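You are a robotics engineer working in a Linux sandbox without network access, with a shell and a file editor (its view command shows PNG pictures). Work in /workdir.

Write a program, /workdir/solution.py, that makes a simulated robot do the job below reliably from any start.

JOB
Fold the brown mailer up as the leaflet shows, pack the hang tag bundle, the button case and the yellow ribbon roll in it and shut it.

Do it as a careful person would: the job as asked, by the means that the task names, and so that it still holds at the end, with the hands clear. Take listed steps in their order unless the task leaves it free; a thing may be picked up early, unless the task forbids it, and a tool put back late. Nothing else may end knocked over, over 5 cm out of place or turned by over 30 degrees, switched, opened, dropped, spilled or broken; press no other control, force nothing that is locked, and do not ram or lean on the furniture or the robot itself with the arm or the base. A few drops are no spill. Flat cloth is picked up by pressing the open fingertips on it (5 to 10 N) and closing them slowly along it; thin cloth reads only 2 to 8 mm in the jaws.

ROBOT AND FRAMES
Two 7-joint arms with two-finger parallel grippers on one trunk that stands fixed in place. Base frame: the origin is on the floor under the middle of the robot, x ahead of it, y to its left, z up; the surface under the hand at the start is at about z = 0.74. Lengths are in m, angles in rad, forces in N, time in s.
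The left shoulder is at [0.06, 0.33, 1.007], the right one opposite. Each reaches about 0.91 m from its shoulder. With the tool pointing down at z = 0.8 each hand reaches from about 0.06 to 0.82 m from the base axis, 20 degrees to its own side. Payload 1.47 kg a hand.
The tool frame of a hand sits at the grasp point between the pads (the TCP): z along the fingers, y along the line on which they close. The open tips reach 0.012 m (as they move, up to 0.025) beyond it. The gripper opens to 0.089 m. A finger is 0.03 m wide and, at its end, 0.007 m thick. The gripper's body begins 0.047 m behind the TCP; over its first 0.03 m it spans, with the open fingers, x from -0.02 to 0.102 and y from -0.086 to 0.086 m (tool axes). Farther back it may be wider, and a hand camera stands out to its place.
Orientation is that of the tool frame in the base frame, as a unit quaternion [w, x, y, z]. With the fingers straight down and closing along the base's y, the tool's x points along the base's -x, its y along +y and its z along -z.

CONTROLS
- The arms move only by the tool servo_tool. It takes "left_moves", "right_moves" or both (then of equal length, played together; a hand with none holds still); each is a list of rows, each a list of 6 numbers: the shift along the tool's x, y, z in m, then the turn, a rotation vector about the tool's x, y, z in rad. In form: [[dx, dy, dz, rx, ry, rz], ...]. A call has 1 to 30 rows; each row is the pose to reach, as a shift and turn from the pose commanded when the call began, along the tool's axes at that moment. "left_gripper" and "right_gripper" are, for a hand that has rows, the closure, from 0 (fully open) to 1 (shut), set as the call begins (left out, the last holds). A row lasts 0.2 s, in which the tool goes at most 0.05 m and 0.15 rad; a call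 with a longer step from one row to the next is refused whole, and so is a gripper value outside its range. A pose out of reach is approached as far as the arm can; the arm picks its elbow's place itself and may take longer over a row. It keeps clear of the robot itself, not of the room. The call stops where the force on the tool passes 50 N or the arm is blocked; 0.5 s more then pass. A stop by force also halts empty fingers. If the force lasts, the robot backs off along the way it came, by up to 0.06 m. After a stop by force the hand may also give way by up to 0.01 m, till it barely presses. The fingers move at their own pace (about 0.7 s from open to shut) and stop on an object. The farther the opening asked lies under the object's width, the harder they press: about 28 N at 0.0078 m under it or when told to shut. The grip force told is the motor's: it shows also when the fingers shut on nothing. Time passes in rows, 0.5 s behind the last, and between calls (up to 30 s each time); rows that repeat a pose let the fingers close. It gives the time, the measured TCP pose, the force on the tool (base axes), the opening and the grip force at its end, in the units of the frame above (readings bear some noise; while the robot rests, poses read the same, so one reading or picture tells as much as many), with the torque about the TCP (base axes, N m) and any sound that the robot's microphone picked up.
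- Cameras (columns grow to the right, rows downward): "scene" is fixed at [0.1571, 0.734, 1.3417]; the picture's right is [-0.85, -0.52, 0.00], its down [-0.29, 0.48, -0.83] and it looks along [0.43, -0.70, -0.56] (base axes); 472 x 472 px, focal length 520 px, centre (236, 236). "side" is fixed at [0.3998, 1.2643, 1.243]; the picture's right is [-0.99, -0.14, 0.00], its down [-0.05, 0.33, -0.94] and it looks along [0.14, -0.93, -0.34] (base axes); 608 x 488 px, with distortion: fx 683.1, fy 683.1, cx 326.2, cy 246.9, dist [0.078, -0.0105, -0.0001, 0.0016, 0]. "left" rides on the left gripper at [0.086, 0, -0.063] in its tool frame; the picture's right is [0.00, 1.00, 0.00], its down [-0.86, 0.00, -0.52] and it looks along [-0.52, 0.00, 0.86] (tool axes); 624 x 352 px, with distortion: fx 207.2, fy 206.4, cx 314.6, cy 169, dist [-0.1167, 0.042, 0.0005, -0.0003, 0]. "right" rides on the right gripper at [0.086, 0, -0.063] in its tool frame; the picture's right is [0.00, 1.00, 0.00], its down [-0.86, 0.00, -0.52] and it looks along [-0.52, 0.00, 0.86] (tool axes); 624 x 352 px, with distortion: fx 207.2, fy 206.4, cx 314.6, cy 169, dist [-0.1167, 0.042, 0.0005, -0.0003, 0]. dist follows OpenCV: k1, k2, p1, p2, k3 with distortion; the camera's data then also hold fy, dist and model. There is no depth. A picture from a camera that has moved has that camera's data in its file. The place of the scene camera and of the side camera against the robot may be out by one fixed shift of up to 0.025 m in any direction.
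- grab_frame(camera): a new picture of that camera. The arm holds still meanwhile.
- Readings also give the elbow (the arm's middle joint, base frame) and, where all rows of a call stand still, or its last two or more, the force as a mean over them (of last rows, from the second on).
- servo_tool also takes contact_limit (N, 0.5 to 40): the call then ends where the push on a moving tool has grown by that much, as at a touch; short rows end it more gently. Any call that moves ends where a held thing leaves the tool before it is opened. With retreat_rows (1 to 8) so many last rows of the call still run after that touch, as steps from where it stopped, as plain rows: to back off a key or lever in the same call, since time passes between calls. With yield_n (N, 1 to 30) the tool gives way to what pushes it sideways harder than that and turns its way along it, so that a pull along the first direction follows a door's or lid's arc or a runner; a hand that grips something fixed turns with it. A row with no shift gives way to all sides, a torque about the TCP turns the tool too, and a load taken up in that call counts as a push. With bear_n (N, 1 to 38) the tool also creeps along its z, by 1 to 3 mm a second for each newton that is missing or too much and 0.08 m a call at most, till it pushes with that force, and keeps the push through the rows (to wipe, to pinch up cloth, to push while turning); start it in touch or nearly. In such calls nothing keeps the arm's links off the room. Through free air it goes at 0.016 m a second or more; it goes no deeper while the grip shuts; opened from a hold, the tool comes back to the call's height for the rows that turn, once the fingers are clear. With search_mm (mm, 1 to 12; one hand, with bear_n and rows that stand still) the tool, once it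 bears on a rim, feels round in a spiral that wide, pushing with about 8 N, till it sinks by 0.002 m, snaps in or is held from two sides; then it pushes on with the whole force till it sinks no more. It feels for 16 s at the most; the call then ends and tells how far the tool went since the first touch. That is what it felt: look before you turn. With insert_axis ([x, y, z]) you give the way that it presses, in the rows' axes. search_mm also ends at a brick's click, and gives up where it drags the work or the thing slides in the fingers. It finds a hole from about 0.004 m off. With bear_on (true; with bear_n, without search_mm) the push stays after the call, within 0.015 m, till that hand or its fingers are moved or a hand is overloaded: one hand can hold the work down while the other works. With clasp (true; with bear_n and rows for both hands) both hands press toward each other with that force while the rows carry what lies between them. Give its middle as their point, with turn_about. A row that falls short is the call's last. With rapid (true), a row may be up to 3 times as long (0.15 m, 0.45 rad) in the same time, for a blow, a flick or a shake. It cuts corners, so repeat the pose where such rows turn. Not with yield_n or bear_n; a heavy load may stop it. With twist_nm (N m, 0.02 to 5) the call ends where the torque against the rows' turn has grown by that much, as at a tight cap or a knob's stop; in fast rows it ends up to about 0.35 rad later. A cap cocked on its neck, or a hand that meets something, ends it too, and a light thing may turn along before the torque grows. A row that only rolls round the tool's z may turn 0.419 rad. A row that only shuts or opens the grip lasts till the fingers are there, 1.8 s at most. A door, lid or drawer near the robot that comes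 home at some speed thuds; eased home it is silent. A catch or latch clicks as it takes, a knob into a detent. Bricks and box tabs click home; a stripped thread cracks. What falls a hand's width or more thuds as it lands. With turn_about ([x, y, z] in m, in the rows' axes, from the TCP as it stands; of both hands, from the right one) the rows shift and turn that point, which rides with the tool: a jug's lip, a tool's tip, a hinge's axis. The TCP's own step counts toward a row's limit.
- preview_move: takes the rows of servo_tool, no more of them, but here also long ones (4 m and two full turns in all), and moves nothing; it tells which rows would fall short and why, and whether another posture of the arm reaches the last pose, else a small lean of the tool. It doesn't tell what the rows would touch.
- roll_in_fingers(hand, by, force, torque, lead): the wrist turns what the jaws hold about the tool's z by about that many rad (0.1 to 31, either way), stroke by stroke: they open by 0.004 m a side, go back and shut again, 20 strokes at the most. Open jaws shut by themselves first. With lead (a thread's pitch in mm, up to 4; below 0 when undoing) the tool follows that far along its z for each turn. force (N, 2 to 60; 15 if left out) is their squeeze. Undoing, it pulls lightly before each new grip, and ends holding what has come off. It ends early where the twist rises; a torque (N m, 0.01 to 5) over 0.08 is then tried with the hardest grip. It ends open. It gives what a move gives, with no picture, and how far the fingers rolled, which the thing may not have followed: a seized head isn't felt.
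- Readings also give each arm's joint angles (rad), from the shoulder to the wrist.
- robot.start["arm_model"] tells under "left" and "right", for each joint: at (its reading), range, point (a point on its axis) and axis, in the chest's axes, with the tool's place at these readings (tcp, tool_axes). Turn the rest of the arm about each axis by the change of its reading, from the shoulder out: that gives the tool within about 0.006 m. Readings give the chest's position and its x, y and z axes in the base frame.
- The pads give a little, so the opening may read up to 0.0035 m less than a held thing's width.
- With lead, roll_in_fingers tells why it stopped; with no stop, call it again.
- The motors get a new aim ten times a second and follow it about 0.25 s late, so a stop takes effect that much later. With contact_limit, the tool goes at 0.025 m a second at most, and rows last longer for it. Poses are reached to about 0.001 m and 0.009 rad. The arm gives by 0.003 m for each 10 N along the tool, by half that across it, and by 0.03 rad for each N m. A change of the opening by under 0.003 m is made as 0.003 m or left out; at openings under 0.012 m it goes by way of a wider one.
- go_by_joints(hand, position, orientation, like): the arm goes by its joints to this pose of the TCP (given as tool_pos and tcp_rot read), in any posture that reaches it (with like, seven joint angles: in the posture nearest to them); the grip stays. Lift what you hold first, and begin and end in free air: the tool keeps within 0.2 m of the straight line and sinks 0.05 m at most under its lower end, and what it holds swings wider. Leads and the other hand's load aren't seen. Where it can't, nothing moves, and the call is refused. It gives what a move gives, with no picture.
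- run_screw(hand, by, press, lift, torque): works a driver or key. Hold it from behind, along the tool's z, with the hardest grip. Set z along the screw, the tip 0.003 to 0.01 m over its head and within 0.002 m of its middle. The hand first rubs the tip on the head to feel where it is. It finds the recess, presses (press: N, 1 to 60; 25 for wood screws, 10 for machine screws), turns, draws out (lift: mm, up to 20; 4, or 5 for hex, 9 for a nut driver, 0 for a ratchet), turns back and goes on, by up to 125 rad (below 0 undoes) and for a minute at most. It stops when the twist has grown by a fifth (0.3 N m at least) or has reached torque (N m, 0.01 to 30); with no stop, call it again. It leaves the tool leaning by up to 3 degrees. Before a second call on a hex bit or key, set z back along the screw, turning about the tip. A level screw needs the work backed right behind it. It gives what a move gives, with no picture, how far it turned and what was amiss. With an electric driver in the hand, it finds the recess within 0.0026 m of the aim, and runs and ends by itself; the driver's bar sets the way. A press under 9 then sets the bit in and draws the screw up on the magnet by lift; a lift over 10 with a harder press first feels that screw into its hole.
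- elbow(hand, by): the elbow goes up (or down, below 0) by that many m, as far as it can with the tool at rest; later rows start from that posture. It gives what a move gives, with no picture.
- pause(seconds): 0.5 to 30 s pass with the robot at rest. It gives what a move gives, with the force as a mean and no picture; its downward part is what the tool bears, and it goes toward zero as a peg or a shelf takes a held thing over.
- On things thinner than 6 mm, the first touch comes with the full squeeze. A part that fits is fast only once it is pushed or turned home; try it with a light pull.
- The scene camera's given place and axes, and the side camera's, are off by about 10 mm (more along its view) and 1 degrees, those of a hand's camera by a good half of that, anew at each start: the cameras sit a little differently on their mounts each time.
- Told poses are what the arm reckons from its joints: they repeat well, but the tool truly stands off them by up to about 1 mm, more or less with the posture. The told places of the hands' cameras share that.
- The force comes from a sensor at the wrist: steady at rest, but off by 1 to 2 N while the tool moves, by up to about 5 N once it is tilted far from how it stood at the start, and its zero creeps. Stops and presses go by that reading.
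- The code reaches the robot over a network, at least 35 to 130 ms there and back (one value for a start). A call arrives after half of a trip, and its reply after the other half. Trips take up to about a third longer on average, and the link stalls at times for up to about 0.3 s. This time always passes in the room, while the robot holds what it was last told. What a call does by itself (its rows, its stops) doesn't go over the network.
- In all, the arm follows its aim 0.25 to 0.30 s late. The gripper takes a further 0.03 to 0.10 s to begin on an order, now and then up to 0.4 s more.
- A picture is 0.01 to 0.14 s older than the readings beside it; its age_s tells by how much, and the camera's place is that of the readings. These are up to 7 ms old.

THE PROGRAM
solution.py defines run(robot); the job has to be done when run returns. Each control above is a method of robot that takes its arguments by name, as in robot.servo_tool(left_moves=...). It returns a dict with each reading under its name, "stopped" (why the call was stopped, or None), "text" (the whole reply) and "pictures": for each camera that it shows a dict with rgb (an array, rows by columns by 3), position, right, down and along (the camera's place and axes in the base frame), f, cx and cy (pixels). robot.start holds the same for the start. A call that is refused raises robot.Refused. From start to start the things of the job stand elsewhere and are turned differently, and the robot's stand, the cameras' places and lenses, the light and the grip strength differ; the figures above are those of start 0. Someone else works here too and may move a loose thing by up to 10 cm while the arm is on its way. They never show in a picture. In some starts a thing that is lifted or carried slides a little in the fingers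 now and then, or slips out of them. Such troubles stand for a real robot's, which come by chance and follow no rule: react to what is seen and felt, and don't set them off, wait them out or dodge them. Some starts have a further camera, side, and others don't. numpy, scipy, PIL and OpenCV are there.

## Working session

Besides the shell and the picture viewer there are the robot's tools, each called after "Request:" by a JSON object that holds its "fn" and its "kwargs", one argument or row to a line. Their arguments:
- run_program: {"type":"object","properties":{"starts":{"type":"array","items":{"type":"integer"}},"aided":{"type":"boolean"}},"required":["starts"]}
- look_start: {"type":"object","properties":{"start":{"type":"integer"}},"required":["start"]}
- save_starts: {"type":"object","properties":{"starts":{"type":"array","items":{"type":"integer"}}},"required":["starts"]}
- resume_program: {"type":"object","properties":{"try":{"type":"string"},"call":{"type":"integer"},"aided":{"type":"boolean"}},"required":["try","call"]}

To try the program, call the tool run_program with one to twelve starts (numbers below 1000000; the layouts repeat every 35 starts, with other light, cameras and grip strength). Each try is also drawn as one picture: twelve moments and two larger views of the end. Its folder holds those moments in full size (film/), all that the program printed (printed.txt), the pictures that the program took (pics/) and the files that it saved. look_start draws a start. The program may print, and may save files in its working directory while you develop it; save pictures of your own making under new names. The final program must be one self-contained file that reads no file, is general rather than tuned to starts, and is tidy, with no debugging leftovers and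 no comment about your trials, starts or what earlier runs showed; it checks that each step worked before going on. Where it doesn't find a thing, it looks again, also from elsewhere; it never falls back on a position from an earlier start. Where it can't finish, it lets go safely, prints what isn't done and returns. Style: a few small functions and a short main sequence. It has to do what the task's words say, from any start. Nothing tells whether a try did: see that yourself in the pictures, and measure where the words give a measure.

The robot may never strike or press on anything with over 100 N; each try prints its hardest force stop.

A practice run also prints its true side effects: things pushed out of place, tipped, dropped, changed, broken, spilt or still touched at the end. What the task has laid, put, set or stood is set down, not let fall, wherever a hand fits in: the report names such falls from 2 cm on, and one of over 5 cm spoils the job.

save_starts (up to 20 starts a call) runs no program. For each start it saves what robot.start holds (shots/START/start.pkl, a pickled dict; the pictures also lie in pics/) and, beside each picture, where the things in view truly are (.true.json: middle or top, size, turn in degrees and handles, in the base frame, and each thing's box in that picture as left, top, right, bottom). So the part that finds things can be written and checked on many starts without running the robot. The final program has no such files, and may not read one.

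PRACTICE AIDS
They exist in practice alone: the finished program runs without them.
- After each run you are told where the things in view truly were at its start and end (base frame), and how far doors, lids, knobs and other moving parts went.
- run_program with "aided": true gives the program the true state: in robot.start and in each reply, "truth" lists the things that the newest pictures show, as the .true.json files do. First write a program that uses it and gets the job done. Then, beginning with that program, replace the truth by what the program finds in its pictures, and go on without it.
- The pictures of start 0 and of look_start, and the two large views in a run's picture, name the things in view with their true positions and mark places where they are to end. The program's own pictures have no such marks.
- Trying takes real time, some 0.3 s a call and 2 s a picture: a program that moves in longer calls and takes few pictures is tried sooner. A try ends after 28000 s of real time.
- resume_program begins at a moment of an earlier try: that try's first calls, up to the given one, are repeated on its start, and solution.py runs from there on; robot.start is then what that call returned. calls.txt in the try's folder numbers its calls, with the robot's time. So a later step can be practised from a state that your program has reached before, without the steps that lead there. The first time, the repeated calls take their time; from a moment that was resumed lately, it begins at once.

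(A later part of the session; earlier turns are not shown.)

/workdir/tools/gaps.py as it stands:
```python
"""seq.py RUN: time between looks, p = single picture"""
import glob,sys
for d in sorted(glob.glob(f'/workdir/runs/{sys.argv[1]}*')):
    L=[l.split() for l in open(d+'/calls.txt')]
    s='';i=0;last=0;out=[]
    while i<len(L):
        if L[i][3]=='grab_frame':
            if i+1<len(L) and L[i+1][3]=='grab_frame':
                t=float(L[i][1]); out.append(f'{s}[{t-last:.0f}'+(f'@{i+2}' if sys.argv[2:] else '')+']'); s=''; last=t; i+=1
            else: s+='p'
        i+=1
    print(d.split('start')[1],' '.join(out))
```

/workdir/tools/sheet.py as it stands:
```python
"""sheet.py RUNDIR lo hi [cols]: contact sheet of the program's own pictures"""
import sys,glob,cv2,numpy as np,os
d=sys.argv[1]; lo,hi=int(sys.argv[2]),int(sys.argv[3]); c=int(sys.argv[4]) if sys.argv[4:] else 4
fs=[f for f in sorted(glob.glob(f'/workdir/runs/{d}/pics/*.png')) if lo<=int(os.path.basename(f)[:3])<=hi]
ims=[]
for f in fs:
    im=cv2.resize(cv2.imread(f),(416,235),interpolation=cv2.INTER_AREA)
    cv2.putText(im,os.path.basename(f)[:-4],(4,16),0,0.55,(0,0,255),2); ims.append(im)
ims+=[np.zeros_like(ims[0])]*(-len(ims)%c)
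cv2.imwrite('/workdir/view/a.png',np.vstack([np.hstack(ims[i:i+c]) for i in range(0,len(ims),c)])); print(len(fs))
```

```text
truly, parts that move: brown mailer left back ear turns from 90 (shut) to 0 (open) degrees: 0 at the start, -1.2 to 149.3 on the way, 89.5 at the end; brown mailer left lid wing turns from 90 (shut) to 0 (open) degrees: 0 at the start, -0.7 to 93.8 on the way, 88 at the end; brown mailer left outer wall turns from 90 (shut) to 0 (open) degrees: -0 at the start, -0.4 to 90.4 on the way, 89.6 at the end; brown mailer left wall top turns from 90 (shut) to 0 (open) degrees: 0 at the start, -0.4 to 99.2 on the way, 94.9 at the end; brown mailer left inner wall turns from 90 (shut) to 0 (open) degrees: 0 at the start, 0 to 100.8 on the way, 85.4 at the end; brown mailer back wall turns from 90 (shut) to 0 (open) degrees: -0 at the start, -0.5 to 91.6 on the way, 91.2 at the end; brown mailer lid turns from 90 (shut) to 0 (open) degrees: -0 at the start, -13.3 to 90 on the way, 90 at the end; brown mailer left front ear turns from 90 (shut) to 0 (open) degrees: -0 at the start, -5.5 to 172 on the way, 89.5 at the end
The mailer is folded, packed and shut.

start 727: the program ran to its end; ended at 958 s after 409 calls; force stops 0; side effects: none; picture: runs/067_start727/film.png
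truly, at the start (base frame, m): brown mailer middle [0.443, 0.021, 0.741], turned -62.0 degrees; hang tag bundle middle [0.536, -0.345, 0.748], turned 51.0 degrees; brown mailer inside top [0.447, 0.023, 0.743], turned -62.0 degrees; button case middle [0.598, 0.29, 0.748], turned -30.0 degrees; yellow ribbon roll middle [0.735, -0.193, 0.748], turned 65.0 degrees; brown mailer left back ear middle [0.468, 0.166, 0.741], turned to 0.0 degrees (shut 90.0, open 0.0); brown mailer left outer wall middle [0.385, 0.132, 0.741], turned to -0.0 degrees (shut 90.0, open 0.0); brown mailer left wall top middle [0.369, 0.163, 0.741], turned to 0.0 degrees (shut 90.0, open 0.0); brown mailer left inner wall middle [0.353, 0.193, 0.741], turned to 0.0 degrees (shut 90.0, open 0.0); brown mailer back wall middle [0.524, 0.063, 0.741], turned to -0.0 degrees (shut 90.0, open 0.0); brown mailer left lid wing middle [0.554, 0.198, 0.741], turned to 0.0 degrees (shut 90.0, open 0.0); brown mailer left front ear middle [0.31, 0.083, 0.741], turned to -0.0 degrees (shut 90.0, open 0.0); brown mailer right front ear middle [0.418, -0.123, 0.741], turned to -0.0 degrees (shut 90.0, open 0.0); brown mailer lid middle [0.602, 0.105, 0.741], turned to -0.0 degrees (shut 90.0, open 0.0); brown mailer right inner wall middle [0.533, -0.151, 0.741], turned to 0.0 degrees (shut 90.0, open 0.0); brown mailer right wall top middle [0.517, -0.12, 0.741], turned to 0.0 degrees (shut 90.0, open 0.0)
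truly, at the end (base frame, m): brown mailer middle [0.518, 0.022, 0.741], turned -87.0 degrees; hang tag bundle middle [0.52, 0.021, 0.751], turned -177.0 degrees; brown mailer inside top [0.522, 0.022, 0.743], turned -87.0 degrees; button case middle [0.532, 0.022, 0.767], turned -177.0 degrees; yellow ribbon roll middle [0.526, 0.022, 0.784], turned 145.0 degrees; brown mailer right wall top middle [0.522, -0.069, 0.804], turned to 94.8 degrees (shut 90.0, open 0.0); brown mailer left wall top middle [0.514, 0.112, 0.804], turned to 93.6 degrees (shut 90.0, open 0.0); brown mailer right lid wing middle [0.522, -0.061, 0.779], turned to 88.0 degrees (shut 90.0, open 0.0); brown mailer left lid wing middle [0.514, 0.104, 0.779], turned to 89.0 degrees (shut 90.0, open 0.0); brown mailer lid middle [0.518, 0.022, 0.803], turned to 90.6 degrees (shut 90.0, open 0.0); brown mailer right outer wall middle [0.522, -0.072, 0.773], turned to 89.6 degrees (shut 90.0, open 0.0); brown mailer left outer wall middle [0.514, 0.115, 0.773], turned to 89.6 degrees (shut 90.0, open 0.0); brown mailer right inner wall middle [0.521, -0.065, 0.773], turned to 85.4 degrees (shut 90.0, open 0.0); brown mailer left inner wall middle [0.514, 0.108, 0.773], turned to 85.8 degrees (shut 90.0, open 0.0); brown mailer right front ear middle [0.488, -0.07, 0.772], turned to 89.5 degrees (shut 90.0, open 0.0); brown mailer left back ear middle [0.546, 0.113, 0.771], turned to 89.5 degrees (shut 90.0, open 0.0)
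truly, parts that move: brown mailer left back ear turns from 90 (shut) to 0 (open) degrees: 0 at the start, -1.2 to 148 on the way, 89.5 at the end; brown mailer left outer wall turns from 90 (shut) to 0 (open) degrees: -0 at the start, -0.1 to 90.4 on the way, 89.6 at the end; brown mailer left wall top turns from 90 (shut) to 0 (open) degrees: 0 at the start, -0.4 to 99.3 on the way, 93.6 at the end; brown mailer left inner wall turns from 90 (shut) to 0 (open) degrees: 0 at the start, 0 to 108.7 on the way, 85.8 at the end; brown mailer back wall turns from 90 (shut) to 0 (open) degrees: -0 at the start, -0.6 to 91.2 on the way, 91.2 at the end; brown mailer left lid wing turns from 90 (shut) to 0 (open) degrees: 0 at the start, 0 to 90.9 on the way, 89 at the end; brown mailer left front ear turns from 90 (shut) to 0 (open) degrees: -0 at the start, -7.8 to 144.5 on the way, 89.5 at the end; brown mailer right front ear turns from 90 (shut) to 0 (open) degrees: -0 at the start, -7.8 to 144.1 on the way, 89.5 at the end
The mailer is folded, packed and shut.

start 763: the program ran to its end; ended at 1040 s after 439 calls; force stops 0; side effects: none; picture: runs/067_start763/film.png
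truly, at the start (base frame, m): brown mailer middle [0.556, -0.072, 0.741], turned -45.0 degrees; hang tag bundle middle [0.487, -0.356, 0.748], turned 11.0 degrees; brown mailer inside top [0.559, -0.069, 0.743], turned -45.0 degrees; button case middle [0.468, 0.19, 0.748], turned -143.0 degrees; yellow ribbon roll middle [0.638, -0.352, 0.748], turned -34.0 degrees; brown mailer left inner wall middle [0.42, 0.066, 0.741], turned to 0.0 degrees (shut 90.0, open 0.0); brown mailer left wall top middle [0.444, 0.042, 0.741], turned to 0.0 degrees (shut 90.0, open 0.0); brown mailer left outer wall middle [0.468, 0.017, 0.741], turned to -0.0 degrees (shut 90.0, open 0.0); brown mailer left back ear middle [0.538, 0.073, 0.741], turned to 0.0 degrees (shut 90.0, open 0.0); brown mailer left lid wing middle [0.61, 0.13, 0.741], turned to 0.0 degrees (shut 90.0, open 0.0); brown mailer left front ear middle [0.411, -0.052, 0.741], turned to -0.0 degrees (shut 90.0, open 0.0); brown mailer back wall middle [0.621, -0.008, 0.741], turned to -0.0 degrees (shut 90.0, open 0.0); brown mailer front wall middle [0.492, -0.135, 0.741], turned to 0.0 degrees (shut 90.0, open 0.0); brown mailer right front ear middle [0.574, -0.217, 0.741], turned to -0.0 degrees (shut 90.0, open 0.0); brown mailer lid middle [0.684, 0.054, 0.741], turned to -0.0 degrees (shut 90.0, open 0.0); brown mailer tuck flap middle [0.745, 0.114, 0.741], turned to -0.0 degrees (shut 90.0, open 0.0)
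truly, at the end (base frame, m): brown mailer middle [0.508, 0.027, 0.741], turned -86.0 degrees; hang tag bundle middle [0.501, 0.029, 0.751], turned -175.0 degrees; brown mailer inside top [0.512, 0.027, 0.743], turned -86.0 degrees; button case middle [0.519, 0.032, 0.767], turned -175.0 degrees; yellow ribbon roll middle [0.506, 0.029, 0.784], turned 55.0 degrees; brown mailer right wall top middle [0.515, -0.063, 0.804], turned to 92.0 degrees (shut 90.0, open 0.0); brown mailer left wall top middle [0.502, 0.117, 0.804], turned to 94.9 degrees (shut 90.0, open 0.0); brown mailer right lid wing middle [0.515, -0.055, 0.779], turned to 89.0 degrees (shut 90.0, open 0.0); brown mailer lid middle [0.509, 0.027, 0.802], turned to 91.1 degrees (shut 90.0, open 0.0); brown mailer left lid wing middle [0.503, 0.11, 0.779], turned to 88.0 degrees (shut 90.0, open 0.0); brown mailer right outer wall middle [0.515, -0.066, 0.773], turned to 89.6 degrees (shut 90.0, open 0.0); brown mailer right inner wall middle [0.515, -0.059, 0.773], turned to 87.4 degrees (shut 90.0, open 0.0); brown mailer right front ear middle [0.482, -0.065, 0.772], turned to 89.5 degrees (shut 90.0, open 0.0); brown mailer left outer wall middle [0.502, 0.12, 0.773], turned to 89.6 degrees (shut 90.0, open 0.0); brown mailer left inner wall middle [0.502, 0.114, 0.773], turned to 85.4 degrees (shut 90.0, open 0.0); brown mailer right back ear middle [0.547, -0.06, 0.771], turned to 89.5 degrees (shut 90.0, open 0.0)
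truly, parts that move: brown mailer left inner wall turns from 90 (shut) to 0 (open) degrees: 0 at the start, 0 to 100.5 on the way, 85.4 at the end; brown mailer left wall top turns from 90 (shut) to 0 (open) degrees: 0 at the start, -0.4 to 99.2 on the way, 94.9 at the end; brown mailer left outer wall turns from 90 (shut) to 0 (open) degrees: -0 at the start, -0.1 to 90.4 on the way, 89.6 at the end; brown mailer left back ear turns from 90 (shut) to 0 (open) degrees: 0 at the start, -1.3 to 143 on the way, 89.5 at the end; brown mailer left lid wing turns from 90 (shut) to 0 (open) degrees: 0 at the start, 0 to 94.5 on the way, 88 at the end; brown mailer left front ear turns from 90 (shut) to 0 (open) degrees: -0 at the start, -4.4 to 142.4 on the way, 89.5 at the end; brown mailer back wall turns from 90 (shut) to 0 (open) degrees: -0 at the start, -0.5 to 91.2 on the way, 91.2 at the end; brown mailer front wall turns from 90 (shut) to 0 (open) degrees: 0 at the start, 0 to 136.8 on the way, 89.2 at the end
The mailer is folded, packed and shut.

start 799: the program ran to its end; ended at 952 s after 409 calls; force stops 0; side effects: none; picture: runs/067_start799/film.png
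truly, at the start (base frame, m): brown mailer middle [0.452, 0.135, 0.741], turned -91.0 degrees; hang tag bundle middle [0.478, -0.151, 0.748], turned -161.0 degrees; brown mailer inside top [0.456, 0.135, 0.743], turned -91.0 degrees; button case middle [0.526, 0.523, 0.748], turned 87.0 degrees; yellow ribbon roll middle [0.696, -0.222, 0.748], turned -161.0 degrees; brown mailer right inner wall middle [0.449, -0.059, 0.741], turned to 0.0 degrees (shut 90.0, open 0.0); brown mailer right wall top middle [0.45, -0.025, 0.741], turned to 0.0 degrees (shut 90.0, open 0.0); brown mailer right outer wall middle [0.45, 0.01, 0.741], turned to -0.0 degrees (shut 90.0, open 0.0); brown mailer right back ear middle [0.539, 0.018, 0.741], turned to 0.0 degrees (shut 90.0, open 0.0); brown mailer right front ear middle [0.361, 0.02, 0.741], turned to -0.0 degrees (shut 90.0, open 0.0); brown mailer right lid wing middle [0.631, 0.027, 0.741], turned to 0.0 degrees (shut 90.0, open 0.0); brown mailer left front ear middle [0.365, 0.253, 0.741], turned to -0.0 degrees (shut 90.0, open 0.0); brown mailer left outer wall middle [0.454, 0.26, 0.741], turned to -0.0 degrees (shut 90.0, open 0.0); brown mailer left wall top middle [0.455, 0.295, 0.741], turned to 0.0 degrees (shut 90.0, open 0.0); brown mailer front wall middle [0.362, 0.137, 0.741], turned to 0.0 degrees (shut 90.0, open 0.0); brown mailer left inner wall middle [0.455, 0.329, 0.741], turned to 0.0 degrees (shut 90.0, open 0.0)
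truly, at the end (base frame, m): brown mailer middle [0.506, 0.023, 0.741], turned -91.0 degrees; hang tag bundle middle [0.515, 0.021, 0.751], turned -1.0 degrees; brown mailer inside top [0.51, 0.023, 0.743], turned -91.0 degrees; button case middle [0.518, 0.023, 0.767], turned -2.0 degrees; yellow ribbon roll middle [0.511, 0.023, 0.784], turned -80.0 degrees; brown mailer left wall top middle [0.508, 0.113, 0.804], turned to 93.8 degrees (shut 90.0, open 0.0); brown mailer right wall top middle [0.504, -0.067, 0.804], turned to 91.5 degrees (shut 90.0, open 0.0); brown mailer left lid wing middle [0.508, 0.105, 0.78], turned to 89.0 degrees (shut 90.0, open 0.0); brown mailer right lid wing middle [0.505, -0.059, 0.78], turned to 89.0 degrees (shut 90.0, open 0.0); brown mailer lid middle [0.507, 0.023, 0.803], turned to 90.0 degrees (shut 90.0, open 0.0); brown mailer left outer wall middle [0.509, 0.117, 0.773], turned to 89.6 degrees (shut 90.0, open 0.0); brown mailer right outer wall middle [0.504, -0.07, 0.773], turned to 89.6 degrees (shut 90.0, open 0.0); brown mailer left inner wall middle [0.508, 0.109, 0.773], turned to 85.5 degrees (shut 90.0, open 0.0); brown mailer right inner wall middle [0.504, -0.063, 0.773], turned to 87.9 degrees (shut 90.0, open 0.0); brown mailer left front ear middle [0.475, 0.114, 0.772], turned to 89.5 degrees (shut 90.0, open 0.0); brown mailer right back ear middle [0.536, -0.068, 0.771], turned to 89.5 degrees (shut 90.0, open 0.0)
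truly, parts that move: brown mailer right inner wall turns from 90 (shut) to 0 (open) degrees: 0 at the start, 0 to 109.8 on the way, 87.9 at the end; brown mailer right wall top turns from 90 (shut) to 0 (open) degrees: 0 at the start, -0.6 to 94.6 on the way, 91.5 at the end; brown mailer right outer wall turns from 90 (shut) to 0 (open) degrees: -0 at the start, -0 to 90.4 on the way, 89.6 at the end; brown mailer right back ear turns from 90 (shut) to 0 (open) degrees: 0 at the start, -3.8 to 145.3 on the way, 89.5 at the end; brown mailer right front ear turns from 90 (shut) to 0 (open) degrees: -0 at the start, -4.4 to 145.6 on the way, 89.5 at the end; brown mailer right lid wing turns from 90 (shut) to 0 (open) degrees: 0 at the start, -0.4 to 93.7 on the way, 89 at the end; brown mailer left front ear turns from 90 (shut) to 0 (open) degrees: -0 at the start, -4.4 to 150.5 on the way, 89.5 at the end; brown mailer left outer wall turns from 90 (shut) to 0 (open) degrees: -0 at the start, -0.1 to 90.4 on the way, 89.6 at the end
The mailer is folded, packed and shut.

start 835: the program ran to its end; ended at 921 s after 395 calls; force stops 0; side effects: none; picture: runs/067_start835/film.png
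truly, at the start (base frame, m): brown mailer middle [0.563, -0.113, 0.741], turned -69.0 degrees; hang tag bundle middle [0.449, -0.359, 0.748], turned -114.0 degrees; brown mailer inside top [0.567, -0.111, 0.743], turned -69.0 degrees; button case middle [0.568, 0.331, 0.748], turned -14.0 degrees; yellow ribbon roll middle [0.595, -0.448, 0.748], turned 97.0 degrees; brown mailer right front ear middle [0.52, -0.253, 0.741], turned to -0.0 degrees (shut 90.0, open 0.0); brown mailer left front ear middle [0.439, -0.036, 0.741], turned to -0.0 degrees (shut 90.0, open 0.0); brown mailer left inner wall middle [0.495, 0.069, 0.741], turned to 0.0 degrees (shut 90.0, open 0.0); brown mailer front wall middle [0.478, -0.145, 0.741], turned to 0.0 degrees (shut 90.0, open 0.0); brown mailer left wall top middle [0.507, 0.037, 0.741], turned to 0.0 degrees (shut 90.0, open 0.0); brown mailer left outer wall middle [0.519, 0.004, 0.741], turned to -0.0 degrees (shut 90.0, open 0.0); brown mailer right outer wall middle [0.607, -0.23, 0.741], turned to -0.0 degrees (shut 90.0, open 0.0); brown mailer right wall top middle [0.619, -0.263, 0.741], turned to 0.0 degrees (shut 90.0, open 0.0); brown mailer right inner wall middle [0.631, -0.295, 0.741], turned to 0.0 degrees (shut 90.0, open 0.0); brown mailer left back ear middle [0.605, 0.027, 0.741], turned to 0.0 degrees (shut 90.0, open 0.0); brown mailer right back ear middle [0.687, -0.19, 0.741], turned to 0.0 degrees (shut 90.0, open 0.0)
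truly, at the end (base frame, m): brown mailer middle [0.507, 0.026, 0.741], turned -87.0 degrees; hang tag bundle middle [0.517, 0.028, 0.751], turned 5.0 degrees; brown mailer inside top [0.511, 0.027, 0.743], turned -87.0 degrees; button case middle [0.514, 0.029, 0.767], turned -176.0 degrees; yellow ribbon roll middle [0.51, 0.028, 0.784], turned 173.0 degrees; brown mailer right wall top middle [0.512, -0.064, 0.804], turned to 92.3 degrees (shut 90.0, open 0.0); brown mailer left wall top middle [0.502, 0.116, 0.804], turned to 94.8 degrees (shut 90.0, open 0.0); brown mailer left lid wing middle [0.502, 0.109, 0.779], turned to 88.1 degrees (shut 90.0, open 0.0); brown mailer right lid wing middle [0.512, -0.056, 0.779], turned to 89.0 degrees (shut 90.0, open 0.0); brown mailer lid middle [0.507, 0.026, 0.803], turned to 90.5 degrees (shut 90.0, open 0.0); brown mailer left outer wall middle [0.501, 0.12, 0.773], turned to 89.6 degrees (shut 90.0, open 0.0); brown mailer right outer wall middle [0.513, -0.067, 0.773], turned to 89.6 degrees (shut 90.0, open 0.0); brown mailer right inner wall middle [0.512, -0.06, 0.773], turned to 87.1 degrees (shut 90.0, open 0.0); brown mailer left inner wall middle [0.502, 0.113, 0.773], turned to 85.4 degrees (shut 90.0, open 0.0); brown mailer right front ear middle [0.479, -0.065, 0.772], turned to 89.5 degrees (shut 90.0, open 0.0); brown mailer left back ear middle [0.534, 0.118, 0.771], turned to 89.5 degrees (shut 90.0, open 0.0)
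truly, parts that move: brown mailer right front ear turns from 90 (shut) to 0 (open) degrees: -0 at the start, -5.1 to 147.9 on the way, 89.5 at the end; brown mailer left front ear turns from 90 (shut) to 0 (open) degrees: -0 at the start, -5.1 to 147.7 on the way, 89.5 at the end; brown mailer left inner wall turns from 90 (shut) to 0 (open) degrees: 0 at the start, 0 to 107 on the way, 85.4 at the end; brown mailer front wall turns from 90 (shut) to 0 (open) degrees: 0 at the start, 0 to 137.3 on the way, 89.2 at the end; brown mailer left wall top turns from 90 (shut) to 0 (open) degrees: 0 at the start, -0.4 to 99.4 on the way, 94.8 at the end; brown mailer left outer wall turns from 90 (shut) to 0 (open) degrees: -0 at the start, -0.1 to 90.4 on the way, 89.6 at the end; brown mailer right outer wall turns from 90 (shut) to 0 (open) degrees: -0 at the start, -0 to 90.4 on the way, 89.6 at the end; brown mailer right wall top turns from 90 (shut) to 0 (open) degrees: 0 at the start, -0.5 to 94 on the way, 92.3 at the end
The mailer is folded, packed and shut.

start 873: the program ran to its end; ended at 956 s after 417 calls; force stops 0; side effects: none; picture: runs/067_start873/film.png
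truly, at the start (base frame, m): brown mailer middle [0.428, -0.004, 0.741], turned -92.0 degrees; hang tag bundle middle [0.49, -0.325, 0.748], turned -37.0 degrees; brown mailer inside top [0.432, -0.005, 0.743], turned -92.0 degrees; button case middle [0.498, 0.416, 0.748], turned 152.0 degrees; yellow ribbon roll middle [0.59, -0.217, 0.748], turned -40.0 degrees; brown mailer left lid wing middle [0.612, 0.094, 0.741], turned to 0.0 degrees (shut 90.0, open 0.0); brown mailer right lid wing middle [0.603, -0.117, 0.741], turned to 0.0 degrees (shut 90.0, open 0.0); brown mailer left back ear middle [0.521, 0.108, 0.741], turned to 0.0 degrees (shut 90.0, open 0.0); brown mailer right back ear middle [0.512, -0.124, 0.741], turned to 0.0 degrees (shut 90.0, open 0.0); brown mailer left inner wall middle [0.435, 0.19, 0.741], turned to 0.0 degrees (shut 90.0, open 0.0); brown mailer left wall top middle [0.434, 0.155, 0.741], turned to 0.0 degrees (shut 90.0, open 0.0); brown mailer left outer wall middle [0.433, 0.12, 0.741], turned to -0.0 degrees (shut 90.0, open 0.0); brown mailer right inner wall middle [0.42, -0.198, 0.741], turned to 0.0 degrees (shut 90.0, open 0.0); brown mailer right wall top middle [0.421, -0.164, 0.741], turned to 0.0 degrees (shut 90.0, open 0.0); brown mailer right outer wall middle [0.423, -0.129, 0.741], turned to -0.0 degrees (shut 90.0, open 0.0); brown mailer lid middle [0.607, -0.012, 0.741], turned to -0.0 degrees (shut 90.0, open 0.0)
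truly, at the end (base frame, m): brown mailer middle [0.52, 0.022, 0.741], turned -92.0 degrees; hang tag bundle middle [0.52, 0.02, 0.751], turned 178.0 degrees; brown mailer inside top [0.524, 0.022, 0.743], turned -92.0 degrees; button case middle [0.531, 0.021, 0.767], turned -1.0 degrees; yellow ribbon roll middle [0.523, 0.019, 0.784], turned 48.0 degrees; brown mailer right wall top middle [0.516, -0.068, 0.804], turned to 92.1 degrees (shut 90.0, open 0.0); brown mailer left wall top middle [0.524, 0.112, 0.804], turned to 94.9 degrees (shut 90.0, open 0.0); brown mailer right lid wing middle [0.517, -0.061, 0.779], turned to 89.0 degrees (shut 90.0, open 0.0); brown mailer left lid wing middle [0.524, 0.105, 0.779], turned to 88.0 degrees (shut 90.0, open 0.0); brown mailer lid middle [0.52, 0.022, 0.803], turned to 90.5 degrees (shut 90.0, open 0.0); brown mailer right outer wall middle [0.516, -0.072, 0.773], turned to 89.6 degrees (shut 90.0, open 0.0); brown mailer left outer wall middle [0.524, 0.115, 0.773], turned to 89.6 degrees (shut 90.0, open 0.0); brown mailer right inner wall middle [0.516, -0.065, 0.773], turned to 87.3 degrees (shut 90.0, open 0.0); brown mailer left inner wall middle [0.524, 0.109, 0.773], turned to 85.5 degrees (shut 90.0, open 0.0); brown mailer left front ear middle [0.491, 0.113, 0.772], turned to 89.5 degrees (shut 90.0, open 0.0); brown mailer right back ear middle [0.548, -0.07, 0.771], turned to 89.5 degrees (shut 90.0, open 0.0)
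truly, parts that move: brown mailer left lid wing turns from 90 (shut) to 0 (open) degrees: 0 at the start, 0 to 93.5 on the way, 88 at the end; brown mailer right lid wing turns from 90 (shut) to 0 (open) degrees: 0 at the start, -0.2 to 93.4 on the way, 89 at the end; brown mailer left back ear turns from 90 (shut) to 0 (open) degrees: 0 at the start, -1.3 to 152.3 on the way, 89.5 at the end; brown mailer right back ear turns from 90 (shut) to 0 (open) degrees: 0 at the start, -4 to 147.6 on the way, 89.5 at the end; brown mailer left inner wall turns from 90 (shut) to 0 (open) degrees: 0 at the start, 0 to 109.2 on the way, 85.5 at the end; brown mailer left wall top turns from 90 (shut) to 0 (open) degrees: 0 at the start, -0.4 to 99.5 on the way, 94.9 at the end; brown mailer left outer wall turns from 90 (shut) to 0 (open) degrees: -0 at the start, -0.6 to 90.4 on the way, 89.6 at the end; brown mailer right inner wall turns from 90 (shut) to 0 (open) degrees: 0 at the start, 0 to 108.8 on the way, 87.3 at the end
The mailer is folded, packed and shut.

start 909: the program ran to its end; ended at 663 s after 323 calls; force stops 0; side effects: none; picture: runs/067_start909/film.png
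truly, at the start (base frame, m): brown mailer middle [0.488, 0.146, 0.741], turned -61.0 degrees; hang tag bundle middle [0.746, -0.066, 0.748], turned 4.0 degrees; brown mailer inside top [0.492, 0.148, 0.743], turned -61.0 degrees; button case middle [0.572, 0.506, 0.748], turned 13.0 degrees; yellow ribbon roll middle [0.589, -0.179, 0.748], turned -105.0 degrees; brown mailer left outer wall middle [0.428, 0.255, 0.741], turned to -0.0 degrees (shut 90.0, open 0.0); brown mailer left wall top middle [0.411, 0.286, 0.741], turned to 0.0 degrees (shut 90.0, open 0.0); brown mailer left front ear middle [0.354, 0.204, 0.741], turned to -0.0 degrees (shut 90.0, open 0.0); brown mailer left inner wall middle [0.394, 0.316, 0.741], turned to 0.0 degrees (shut 90.0, open 0.0); brown mailer left back ear middle [0.51, 0.291, 0.741], turned to 0.0 degrees (shut 90.0, open 0.0); brown mailer front wall middle [0.409, 0.102, 0.741], turned to 0.0 degrees (shut 90.0, open 0.0); brown mailer back wall middle [0.568, 0.19, 0.741], turned to -0.0 degrees (shut 90.0, open 0.0); brown mailer left lid wing middle [0.595, 0.325, 0.741], turned to 0.0 degrees (shut 90.0, open 0.0); brown mailer lid middle [0.645, 0.233, 0.741], turned to -0.0 degrees (shut 90.0, open 0.0); brown mailer right front ear middle [0.467, 0.001, 0.741], turned to -0.0 degrees (shut 90.0, open 0.0); brown mailer right outer wall middle [0.549, 0.036, 0.741], turned to -0.0 degrees (shut 90.0, open 0.0)
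truly, at the end (base frame, m): brown mailer middle [0.488, 0.146, 0.741], turned -61.0 degrees; hang tag bundle middle [0.746, -0.066, 0.748], turned 4.0 degrees; brown mailer inside top [0.492, 0.148, 0.743], turned -61.0 degrees; button case middle [0.572, 0.506, 0.748], turned 13.0 degrees; yellow ribbon roll middle [0.496, -0.389, 0.748], turned -105.0 degrees; brown mailer right front ear middle [0.467, 0.001, 0.741], turned to -0.0 degrees (shut 90.0, open 0.0); brown mailer left back ear middle [0.51, 0.291, 0.741], turned to 0.0 degrees (shut 90.0, open 0.0); brown mailer left outer wall middle [0.428, 0.255, 0.741], turned to -0.0 degrees (shut 90.0, open 0.0); brown mailer right wall top middle [0.566, 0.006, 0.741], turned to 0.0 degrees (shut 90.0, open 0.0); brown mailer left wall top middle [0.411, 0.286, 0.741], turned to 0.0 degrees (shut 90.0, open 0.0); brown mailer right outer wall middle [0.549, 0.036, 0.741], turned to -0.0 degrees (shut 90.0, open 0.0); brown mailer right inner wall middle [0.582, -0.024, 0.741], turned to 0.0 degrees (shut 90.0, open 0.0); brown mailer back wall middle [0.568, 0.19, 0.741], turned to -0.0 degrees (shut 90.0, open 0.0); brown mailer left inner wall middle [0.394, 0.316, 0.741], turned to 0.0 degrees (shut 90.0, open 0.0); brown mailer left lid wing middle [0.595, 0.325, 0.741], turned to 0.0 degrees (shut 90.0, open 0.0); brown mailer left front ear middle [0.354, 0.204, 0.741], turned to -0.0 degrees (shut 90.0, open 0.0)
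truly, parts that move: brown mailer left outer wall turns from 90 (shut) to 0 (open) degrees: -0 at the start, -0 to -0 on the way, -0 at the end; brown mailer left wall top turns from 90 (shut) to 0 (open) degrees: 0 at the start, 0 to 0 on the way, 0 at the end; brown mailer left front ear turns from 90 (shut) to 0 (open) degrees: -0 at the start, -0 to -0 on the way, -0 at the end; brown mailer left inner wall turns from 90 (shut) to 0 (open) degrees: 0 at the start, 0 to 0 on the way, 0 at the end; brown mailer left back ear turns from 90 (shut) to 0 (open) degrees: 0 at the start, 0 to 0 on the way, 0 at the end; brown mailer front wall turns from 90 (shut) to 0 (open) degrees: 0 at the start, 0 to 0 on the way, 0 at the end; brown mailer back wall turns from 90 (shut) to 0 (open) degrees: -0 at the start, -0 to -0 on the way, -0 at the end; brown mailer left lid wing turns from 90 (shut) to 0 (open) degrees: 0 at the start, 0 to 0 on the way, 0 at the end
Gave up: the things could not be moved aside. Not done: make room; crease the front wall; crease the back wall; stand the front wall up; stand the back wall up; fold the right ears in; fold the left ears in; roll the right wall in; bend the lid back; roll the left wall in; pack the things; fold the tuck flap; fold the wings in; shut the lid.

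start 920: the program ran to its end; ended at 957 s after 409 calls; force stops 0; side effects: none; picture: runs/067_start920/film.png
truly, at the start (base frame, m): brown mailer middle [0.486, 0.106, 0.741], turned -145.0 degrees; hang tag bundle middle [0.392, -0.208, 0.748], turned 58.0 degrees; brown mailer inside top [0.488, 0.103, 0.743], turned -145.0 degrees; button case middle [0.629, 0.381, 0.748], turned 16.0 degrees; yellow ribbon roll middle [0.579, -0.248, 0.748], turned -105.0 degrees; brown mailer left front ear middle [0.529, 0.246, 0.741], turned to -0.0 degrees (shut 90.0, open 0.0); brown mailer front wall middle [0.434, 0.18, 0.741], turned to 0.0 degrees (shut 90.0, open 0.0); brown mailer right lid wing middle [0.504, -0.102, 0.741], turned to 0.0 degrees (shut 90.0, open 0.0); brown mailer right back ear middle [0.442, -0.034, 0.741], turned to 0.0 degrees (shut 90.0, open 0.0); brown mailer left outer wall middle [0.588, 0.178, 0.741], turned to -0.0 degrees (shut 90.0, open 0.0); brown mailer left wall top middle [0.616, 0.199, 0.741], turned to 0.0 degrees (shut 90.0, open 0.0); brown mailer right front ear middle [0.34, 0.112, 0.741], turned to -0.0 degrees (shut 90.0, open 0.0); brown mailer left inner wall middle [0.644, 0.218, 0.741], turned to 0.0 degrees (shut 90.0, open 0.0); brown mailer right inner wall middle [0.327, -0.006, 0.741], turned to 0.0 degrees (shut 90.0, open 0.0); brown mailer right wall top middle [0.355, 0.014, 0.741], turned to 0.0 degrees (shut 90.0, open 0.0); brown mailer lid middle [0.589, -0.04, 0.741], turned to -0.0 degrees (shut 90.0, open 0.0)
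truly, at the end (base frame, m): brown mailer middle [0.525, 0.026, 0.741], turned -88.0 degrees; hang tag bundle middle [0.528, 0.027, 0.751], turned -178.0 degrees; brown mailer inside top [0.529, 0.026, 0.743], turned -88.0 degrees; button case middle [0.538, 0.027, 0.767], turned -178.0 degrees; yellow ribbon roll middle [0.53, 0.025, 0.784], turned -28.0 degrees; brown mailer left wall top middle [0.523, 0.116, 0.804], turned to 93.6 degrees (shut 90.0, open 0.0); brown mailer right wall top middle [0.527, -0.064, 0.804], turned to 94.8 degrees (shut 90.0, open 0.0); brown mailer left lid wing middle [0.523, 0.108, 0.779], turned to 89.0 degrees (shut 90.0, open 0.0); brown mailer right lid wing middle [0.527, -0.057, 0.779], turned to 88.0 degrees (shut 90.0, open 0.0); brown mailer lid middle [0.525, 0.026, 0.803], turned to 90.7 degrees (shut 90.0, open 0.0); brown mailer left outer wall middle [0.522, 0.119, 0.773], turned to 89.6 degrees (shut 90.0, open 0.0); brown mailer right outer wall middle [0.527, -0.068, 0.773], turned to 89.6 degrees (shut 90.0, open 0.0); brown mailer left inner wall middle [0.523, 0.112, 0.773], turned to 85.8 degrees (shut 90.0, open 0.0); brown mailer right inner wall middle [0.527, -0.061, 0.773], turned to 85.4 degrees (shut 90.0, open 0.0); brown mailer right front ear middle [0.494, -0.065, 0.772], turned to 89.5 degrees (shut 90.0, open 0.0); brown mailer left front ear middle [0.489, 0.115, 0.772], turned to 89.5 degrees (shut 90.0, open 0.0)
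truly, parts that move: brown mailer left front ear turns from 90 (shut) to 0 (open) degrees: -0 at the start, -8 to 147.9 on the way, 89.5 at the end; brown mailer front wall turns from 90 (shut) to 0 (open) degrees: 0 at the start, 0 to 138.7 on the way, 89.2 at the end; brown mailer right lid wing turns from 90 (shut) to 0 (open) degrees: 0 at the start, 0 to 91.2 on the way, 88 at the end; brown mailer right back ear turns from 90 (shut) to 0 (open) degrees: 0 at the start, -3.6 to 149.5 on the way, 89.5 at the end; brown mailer left outer wall turns from 90 (shut) to 0 (open) degrees: -0 at the start, -0.5 to 90.4 on the way, 89.6 at the end; brown mailer left wall top turns from 90 (shut) to 0 (open) degrees: 0 at the start, -0.4 to 99.5 on the way, 93.6 at the end; brown mailer right front ear turns from 90 (shut) to 0 (open) degrees: -0 at the start, -8 to 147.5 on the way, 89.5 at the end; brown mailer left inner wall turns from 90 (shut) to 0 (open) degrees: 0 at the start, 0 to 109.9 on the way, 85.8 at the end
The mailer is folded, packed and shut.

start 964: the program ran to its end; ended at 946 s after 413 calls; force stops 0; side effects: none; picture: runs/067_start964/film.png
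truly, at the start (base frame, m): brown mailer middle [0.513, 0.072, 0.741], turned -149.0 degrees; hang tag bundle middle [0.55, -0.326, 0.748], turned 105.0 degrees; brown mailer inside top [0.515, 0.069, 0.743], turned -149.0 degrees; button case middle [0.567, 0.393, 0.748], turned -92.0 degrees; yellow ribbon roll middle [0.391, -0.235, 0.748], turned 76.0 degrees; brown mailer front wall middle [0.466, 0.149, 0.741], turned to 0.0 degrees (shut 90.0, open 0.0); brown mailer tuck flap middle [0.651, -0.154, 0.741], turned to -0.0 degrees (shut 90.0, open 0.0); brown mailer left front ear middle [0.566, 0.209, 0.741], turned to -0.0 degrees (shut 90.0, open 0.0); brown mailer right lid wing middle [0.517, -0.136, 0.741], turned to 0.0 degrees (shut 90.0, open 0.0); brown mailer right front ear middle [0.367, 0.088, 0.741], turned to -0.0 degrees (shut 90.0, open 0.0); brown mailer lid middle [0.606, -0.081, 0.741], turned to -0.0 degrees (shut 90.0, open 0.0); brown mailer left outer wall middle [0.62, 0.137, 0.741], turned to -0.0 degrees (shut 90.0, open 0.0); brown mailer left wall top middle [0.649, 0.155, 0.741], turned to 0.0 degrees (shut 90.0, open 0.0); brown mailer right outer wall middle [0.406, 0.007, 0.741], turned to -0.0 degrees (shut 90.0, open 0.0); brown mailer right back ear middle [0.46, -0.064, 0.741], turned to 0.0 degrees (shut 90.0, open 0.0); brown mailer left inner wall middle [0.679, 0.173, 0.741], turned to 0.0 degrees (shut 90.0, open 0.0)
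truly, at the end (base frame, m): brown mailer middle [0.513, 0.024, 0.741], turned -85.0 degrees; hang tag bundle middle [0.511, 0.024, 0.751], turned -174.0 degrees; brown mailer inside top [0.517, 0.025, 0.743], turned -85.0 degrees; button case middle [0.523, 0.025, 0.767], turned -174.0 degrees; yellow ribbon roll middle [0.513, 0.024, 0.784], turned 171.0 degrees; brown mailer right wall top middle [0.521, -0.065, 0.804], turned to 94.4 degrees (shut 90.0, open 0.0); brown mailer left wall top middle [0.505, 0.114, 0.804], turned to 94.9 degrees (shut 90.0, open 0.0); brown mailer right lid wing middle [0.521, -0.058, 0.779], turned to 88.1 degrees (shut 90.0, open 0.0); brown mailer left lid wing middle [0.506, 0.107, 0.779], turned to 88.0 degrees (shut 90.0, open 0.0); brown mailer lid middle [0.513, 0.024, 0.802], turned to 90.9 degrees (shut 90.0, open 0.0); brown mailer right outer wall middle [0.521, -0.069, 0.773], turned to 89.6 degrees (shut 90.0, open 0.0); brown mailer left outer wall middle [0.505, 0.118, 0.773], turned to 89.6 degrees (shut 90.0, open 0.0); brown mailer right inner wall middle [0.52, -0.062, 0.773], turned to 85.9 degrees (shut 90.0, open 0.0); brown mailer right front ear middle [0.488, -0.068, 0.772], turned to 89.5 degrees (shut 90.0, open 0.0); brown mailer left inner wall middle [0.506, 0.111, 0.773], turned to 85.5 degrees (shut 90.0, open 0.0); brown mailer left back ear middle [0.537, 0.117, 0.771], turned to 89.5 degrees (shut 90.0, open 0.0)
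truly, parts that move: brown mailer front wall turns from 90 (shut) to 0 (open) degrees: 0 at the start, 0 to 137 on the way, 89.2 at the end; brown mailer tuck flap turns from 90 (shut) to 0 (open) degrees: -0 at the start, -0 to 114.7 on the way, 88.7 at the end; brown mailer left front ear turns from 90 (shut) to 0 (open) degrees: -0 at the start, -4.7 to 150.9 on the way, 89.5 at the end; brown mailer right lid wing turns from 90 (shut) to 0 (open) degrees: 0 at the start, -0.1 to 91.8 on the way, 88.1 at the end; brown mailer right front ear turns from 90 (shut) to 0 (open) degrees: -0 at the start, -4.7 to 142.6 on the way, 89.5 at the end; brown mailer lid turns from 90 (shut) to 0 (open) degrees: -0 at the start, -12.2 to 90.9 on the way, 90.9 at the end; brown mailer left outer wall turns from 90 (shut) to 0 (open) degrees: -0 at the start, -0.2 to 90.4 on the way, 89.6 at the end; brown mailer left wall top turns from 90 (shut) to 0 (open) degrees: 0 at the start, -0.5 to 99.2 on the way, 94.9 at the end
The mailer is folded, packed and shut.

start 1002: the program ran to its end; ended at 880 s after 376 calls; force stops 0; side effects: none; picture: runs/067_start1002/film.png
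truly, at the start (base frame, m): brown mailer middle [0.602, 0.18, 0.741], turned 92.0 degrees; hang tag bundle middle [0.753, -0.192, 0.748], turned -112.0 degrees; brown mailer inside top [0.598, 0.18, 0.743], turned 92.0 degrees; button case middle [0.654, 0.511, 0.748], turned -49.0 degrees; yellow ribbon roll middle [0.566, -0.216, 0.748], turned -159.0 degrees; brown mailer right back ear middle [0.508, 0.292, 0.741], turned to 0.0 degrees (shut 90.0, open 0.0); brown mailer right lid wing middle [0.418, 0.278, 0.741], turned to 0.0 degrees (shut 90.0, open 0.0); brown mailer left lid wing middle [0.427, 0.067, 0.741], turned to 0.0 degrees (shut 90.0, open 0.0); brown mailer left back ear middle [0.518, 0.06, 0.741], turned to 0.0 degrees (shut 90.0, open 0.0); brown mailer left inner wall middle [0.611, -0.014, 0.741], turned to 0.0 degrees (shut 90.0, open 0.0); brown mailer right wall top middle [0.596, 0.34, 0.741], turned to 0.0 degrees (shut 90.0, open 0.0); brown mailer right inner wall middle [0.594, 0.374, 0.741], turned to 0.0 degrees (shut 90.0, open 0.0); brown mailer left wall top middle [0.609, 0.02, 0.741], turned to 0.0 degrees (shut 90.0, open 0.0); brown mailer right outer wall middle [0.597, 0.305, 0.741], turned to -0.0 degrees (shut 90.0, open 0.0); brown mailer left outer wall middle [0.608, 0.055, 0.741], turned to -0.0 degrees (shut 90.0, open 0.0); brown mailer back wall middle [0.512, 0.176, 0.741], turned to -0.0 degrees (shut 90.0, open 0.0)
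truly, at the end (base frame, m): brown mailer middle [0.501, 0.092, 0.741], turned -90.0 degrees; hang tag bundle middle [0.512, 0.092, 0.751], turned -1.0 degrees; brown mailer inside top [0.505, 0.092, 0.743], turned -90.0 degrees; button case middle [0.513, 0.092, 0.767], turned 180.0 degrees; yellow ribbon roll middle [0.491, -0.164, 0.748], turned -86.0 degrees; brown mailer front wall middle [0.442, 0.092, 0.773], turned to 90.0 degrees (shut 90.0, open 0.0); brown mailer left front ear middle [0.469, 0.183, 0.772], turned to 89.5 degrees (shut 90.0, open 0.0); brown mailer right front ear middle [0.468, 0.002, 0.772], turned to 89.5 degrees (shut 90.0, open 0.0); brown mailer left wall top middle [0.501, 0.183, 0.804], turned to 93.5 degrees (shut 90.0, open 0.0); brown mailer right wall top middle [0.501, 0.002, 0.804], turned to 92.6 degrees (shut 90.0, open 0.0); brown mailer left inner wall middle [0.501, 0.179, 0.773], turned to 85.9 degrees (shut 90.0, open 0.0); brown mailer right inner wall middle [0.501, 0.006, 0.773], turned to 86.7 degrees (shut 90.0, open 0.0); brown mailer left outer wall middle [0.501, 0.186, 0.773], turned to 89.6 degrees (shut 90.0, open 0.0); brown mailer right outer wall middle [0.501, -0.001, 0.773], turned to 89.6 degrees (shut 90.0, open 0.0); brown mailer lid middle [0.562, 0.092, 0.862], turned to -0.7 degrees (shut 90.0, open 0.0); brown mailer back wall middle [0.561, 0.092, 0.773], turned to 89.4 degrees (shut 90.0, open 0.0)
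truly, parts that move: brown mailer right back ear turns from 90 (shut) to 0 (open) degrees: 0 at the start, -3.8 to 147 on the way, 89.5 at the end; brown mailer right lid wing turns from 90 (shut) to 0 (open) degrees: 0 at the start, -0.1 to 0 on the way, -0.1 at the end; brown mailer left lid wing turns from 90 (shut) to 0 (open) degrees: 0 at the start, 0 to 1.2 on the way, 0.8 at the end; brown mailer left back ear turns from 90 (shut) to 0 (open) degrees: 0 at the start, -1.1 to 147.4 on the way, 89.5 at the end; brown mailer left inner wall turns from 90 (shut) to 0 (open) degrees: 0 at the start, 0 to 107.9 on the way, 85.9 at the end; brown mailer right wall top turns from 90 (shut) to 0 (open) degrees: 0 at the start, -0.5 to 93.8 on the way, 92.6 at the end; brown mailer right inner wall turns from 90 (shut) to 0 (open) degrees: 0 at the start, 0 to 109.1 on the way, 86.7 at the end; brown mailer left wall top turns from 90 (shut) to 0 (open) degrees: 0 at the start, -0.4 to 99.3 on the way, 93.5 at the end
Gave up: a move was cut short: out of reach. Not done: pack the things; fold the tuck flap; fold the wings in; shut the lid.
```

```bash
cd /workdir; python3 tools/gaps.py 067; ls runs/067_start909/pics | grep png | sed -n '5,26p' | tr '\n' ' '; python3 tools/sheet.py 067_start909 3 92 4
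```

```text
1002 [4] [13] pppppppp[101] [29] [32] [31] [36] [43] [44] [48] [16] [62] [61] [88] [33] [81] pp[45] pp[47] pp[43]
603 [3] [15] ppppppppp[105] [25] [36] [42] [44] [47] [17] [63] [64] [89] [35] [80] pp[45] pp[46] pp[40] ppp[50] [6] [40] [82] [53]
646 [3] [11] ppppppp[51] [26] [35] [42] [43] [46] [16] [59] [62] [87] [32] [81] pp[46] pp[44] pp[44] [6] [38] [79] [52]
685 [3] [15] ppppppppp[94] [24] [35] [41] [43] [47] [17] [60] [60] [88] [32] [79] pp[44] pp[45] pp[44] [5] [38] [78] [52]
727 [3] [14] ppppppppp[99] [22] [35] [42] [43] [47] [17] [63] [64] [86] [32] [79] pp[42] pp[45] pp[46] [5] [39] [82] [51]
763 [3] [13] pppppppppppp[139] [31] [35] [43] [43] [47] [18] [61] [63] [90] [36] [81] pp[46] [19] pp[45] pp[44] [5] [40] [83] [53]
799 [3] [14] pppppp[69] [26] [35] [42] [44] [46] [16] [63] [61] [112] [36] [80] pp[42] pp[45] pp[45] [4] [38] [78] [51]
835 [9] [13] pppppp[60] [28] [36] [42] [43] [49] [17] [60] [59] [84] [35] [80] pp[42] pp[46] pp[46] [4] [39] [78] [51]
873 [4] [15] ppppppppp[86] [25] [20] [36] [41] [44] [48] [17] [58] [64] [84] [32] [79] pp[43] pp[44] pp[44] [4] [37] [78] [52]
909 [9] [14] ppppppppppppppppppppppppp[221] pppppppppppppppppppppppp[212] pppppppppppppppppppppppp[203]
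920 [4] [14] ppppppppp[94] [33] [36] [41] [43] [47] [18] [62] [60] [87] [32] [80] pp[43] pp[44] pp[44] [5] [38] [80] [52]
964 [4] [14] ppppppppp[98] [31] [35] [40] [42] [47] [16] [61] [58] [84] [34] [78] pp[43] pp[42] pp[45] [6] [38] [79] [50]
004_left.png 005_right.png 012_left.png 013_right.png 017_left.png 021_right.png 023_right.png 034_right.png 042_right.png 050_left.png 053_right.png 060_left.png 063_right.png 070_left.png 073_right.png 080_left.png 083_right.png 090_left.png 092_right.png 100_left.png 102_right.png 110_left.png 19
```

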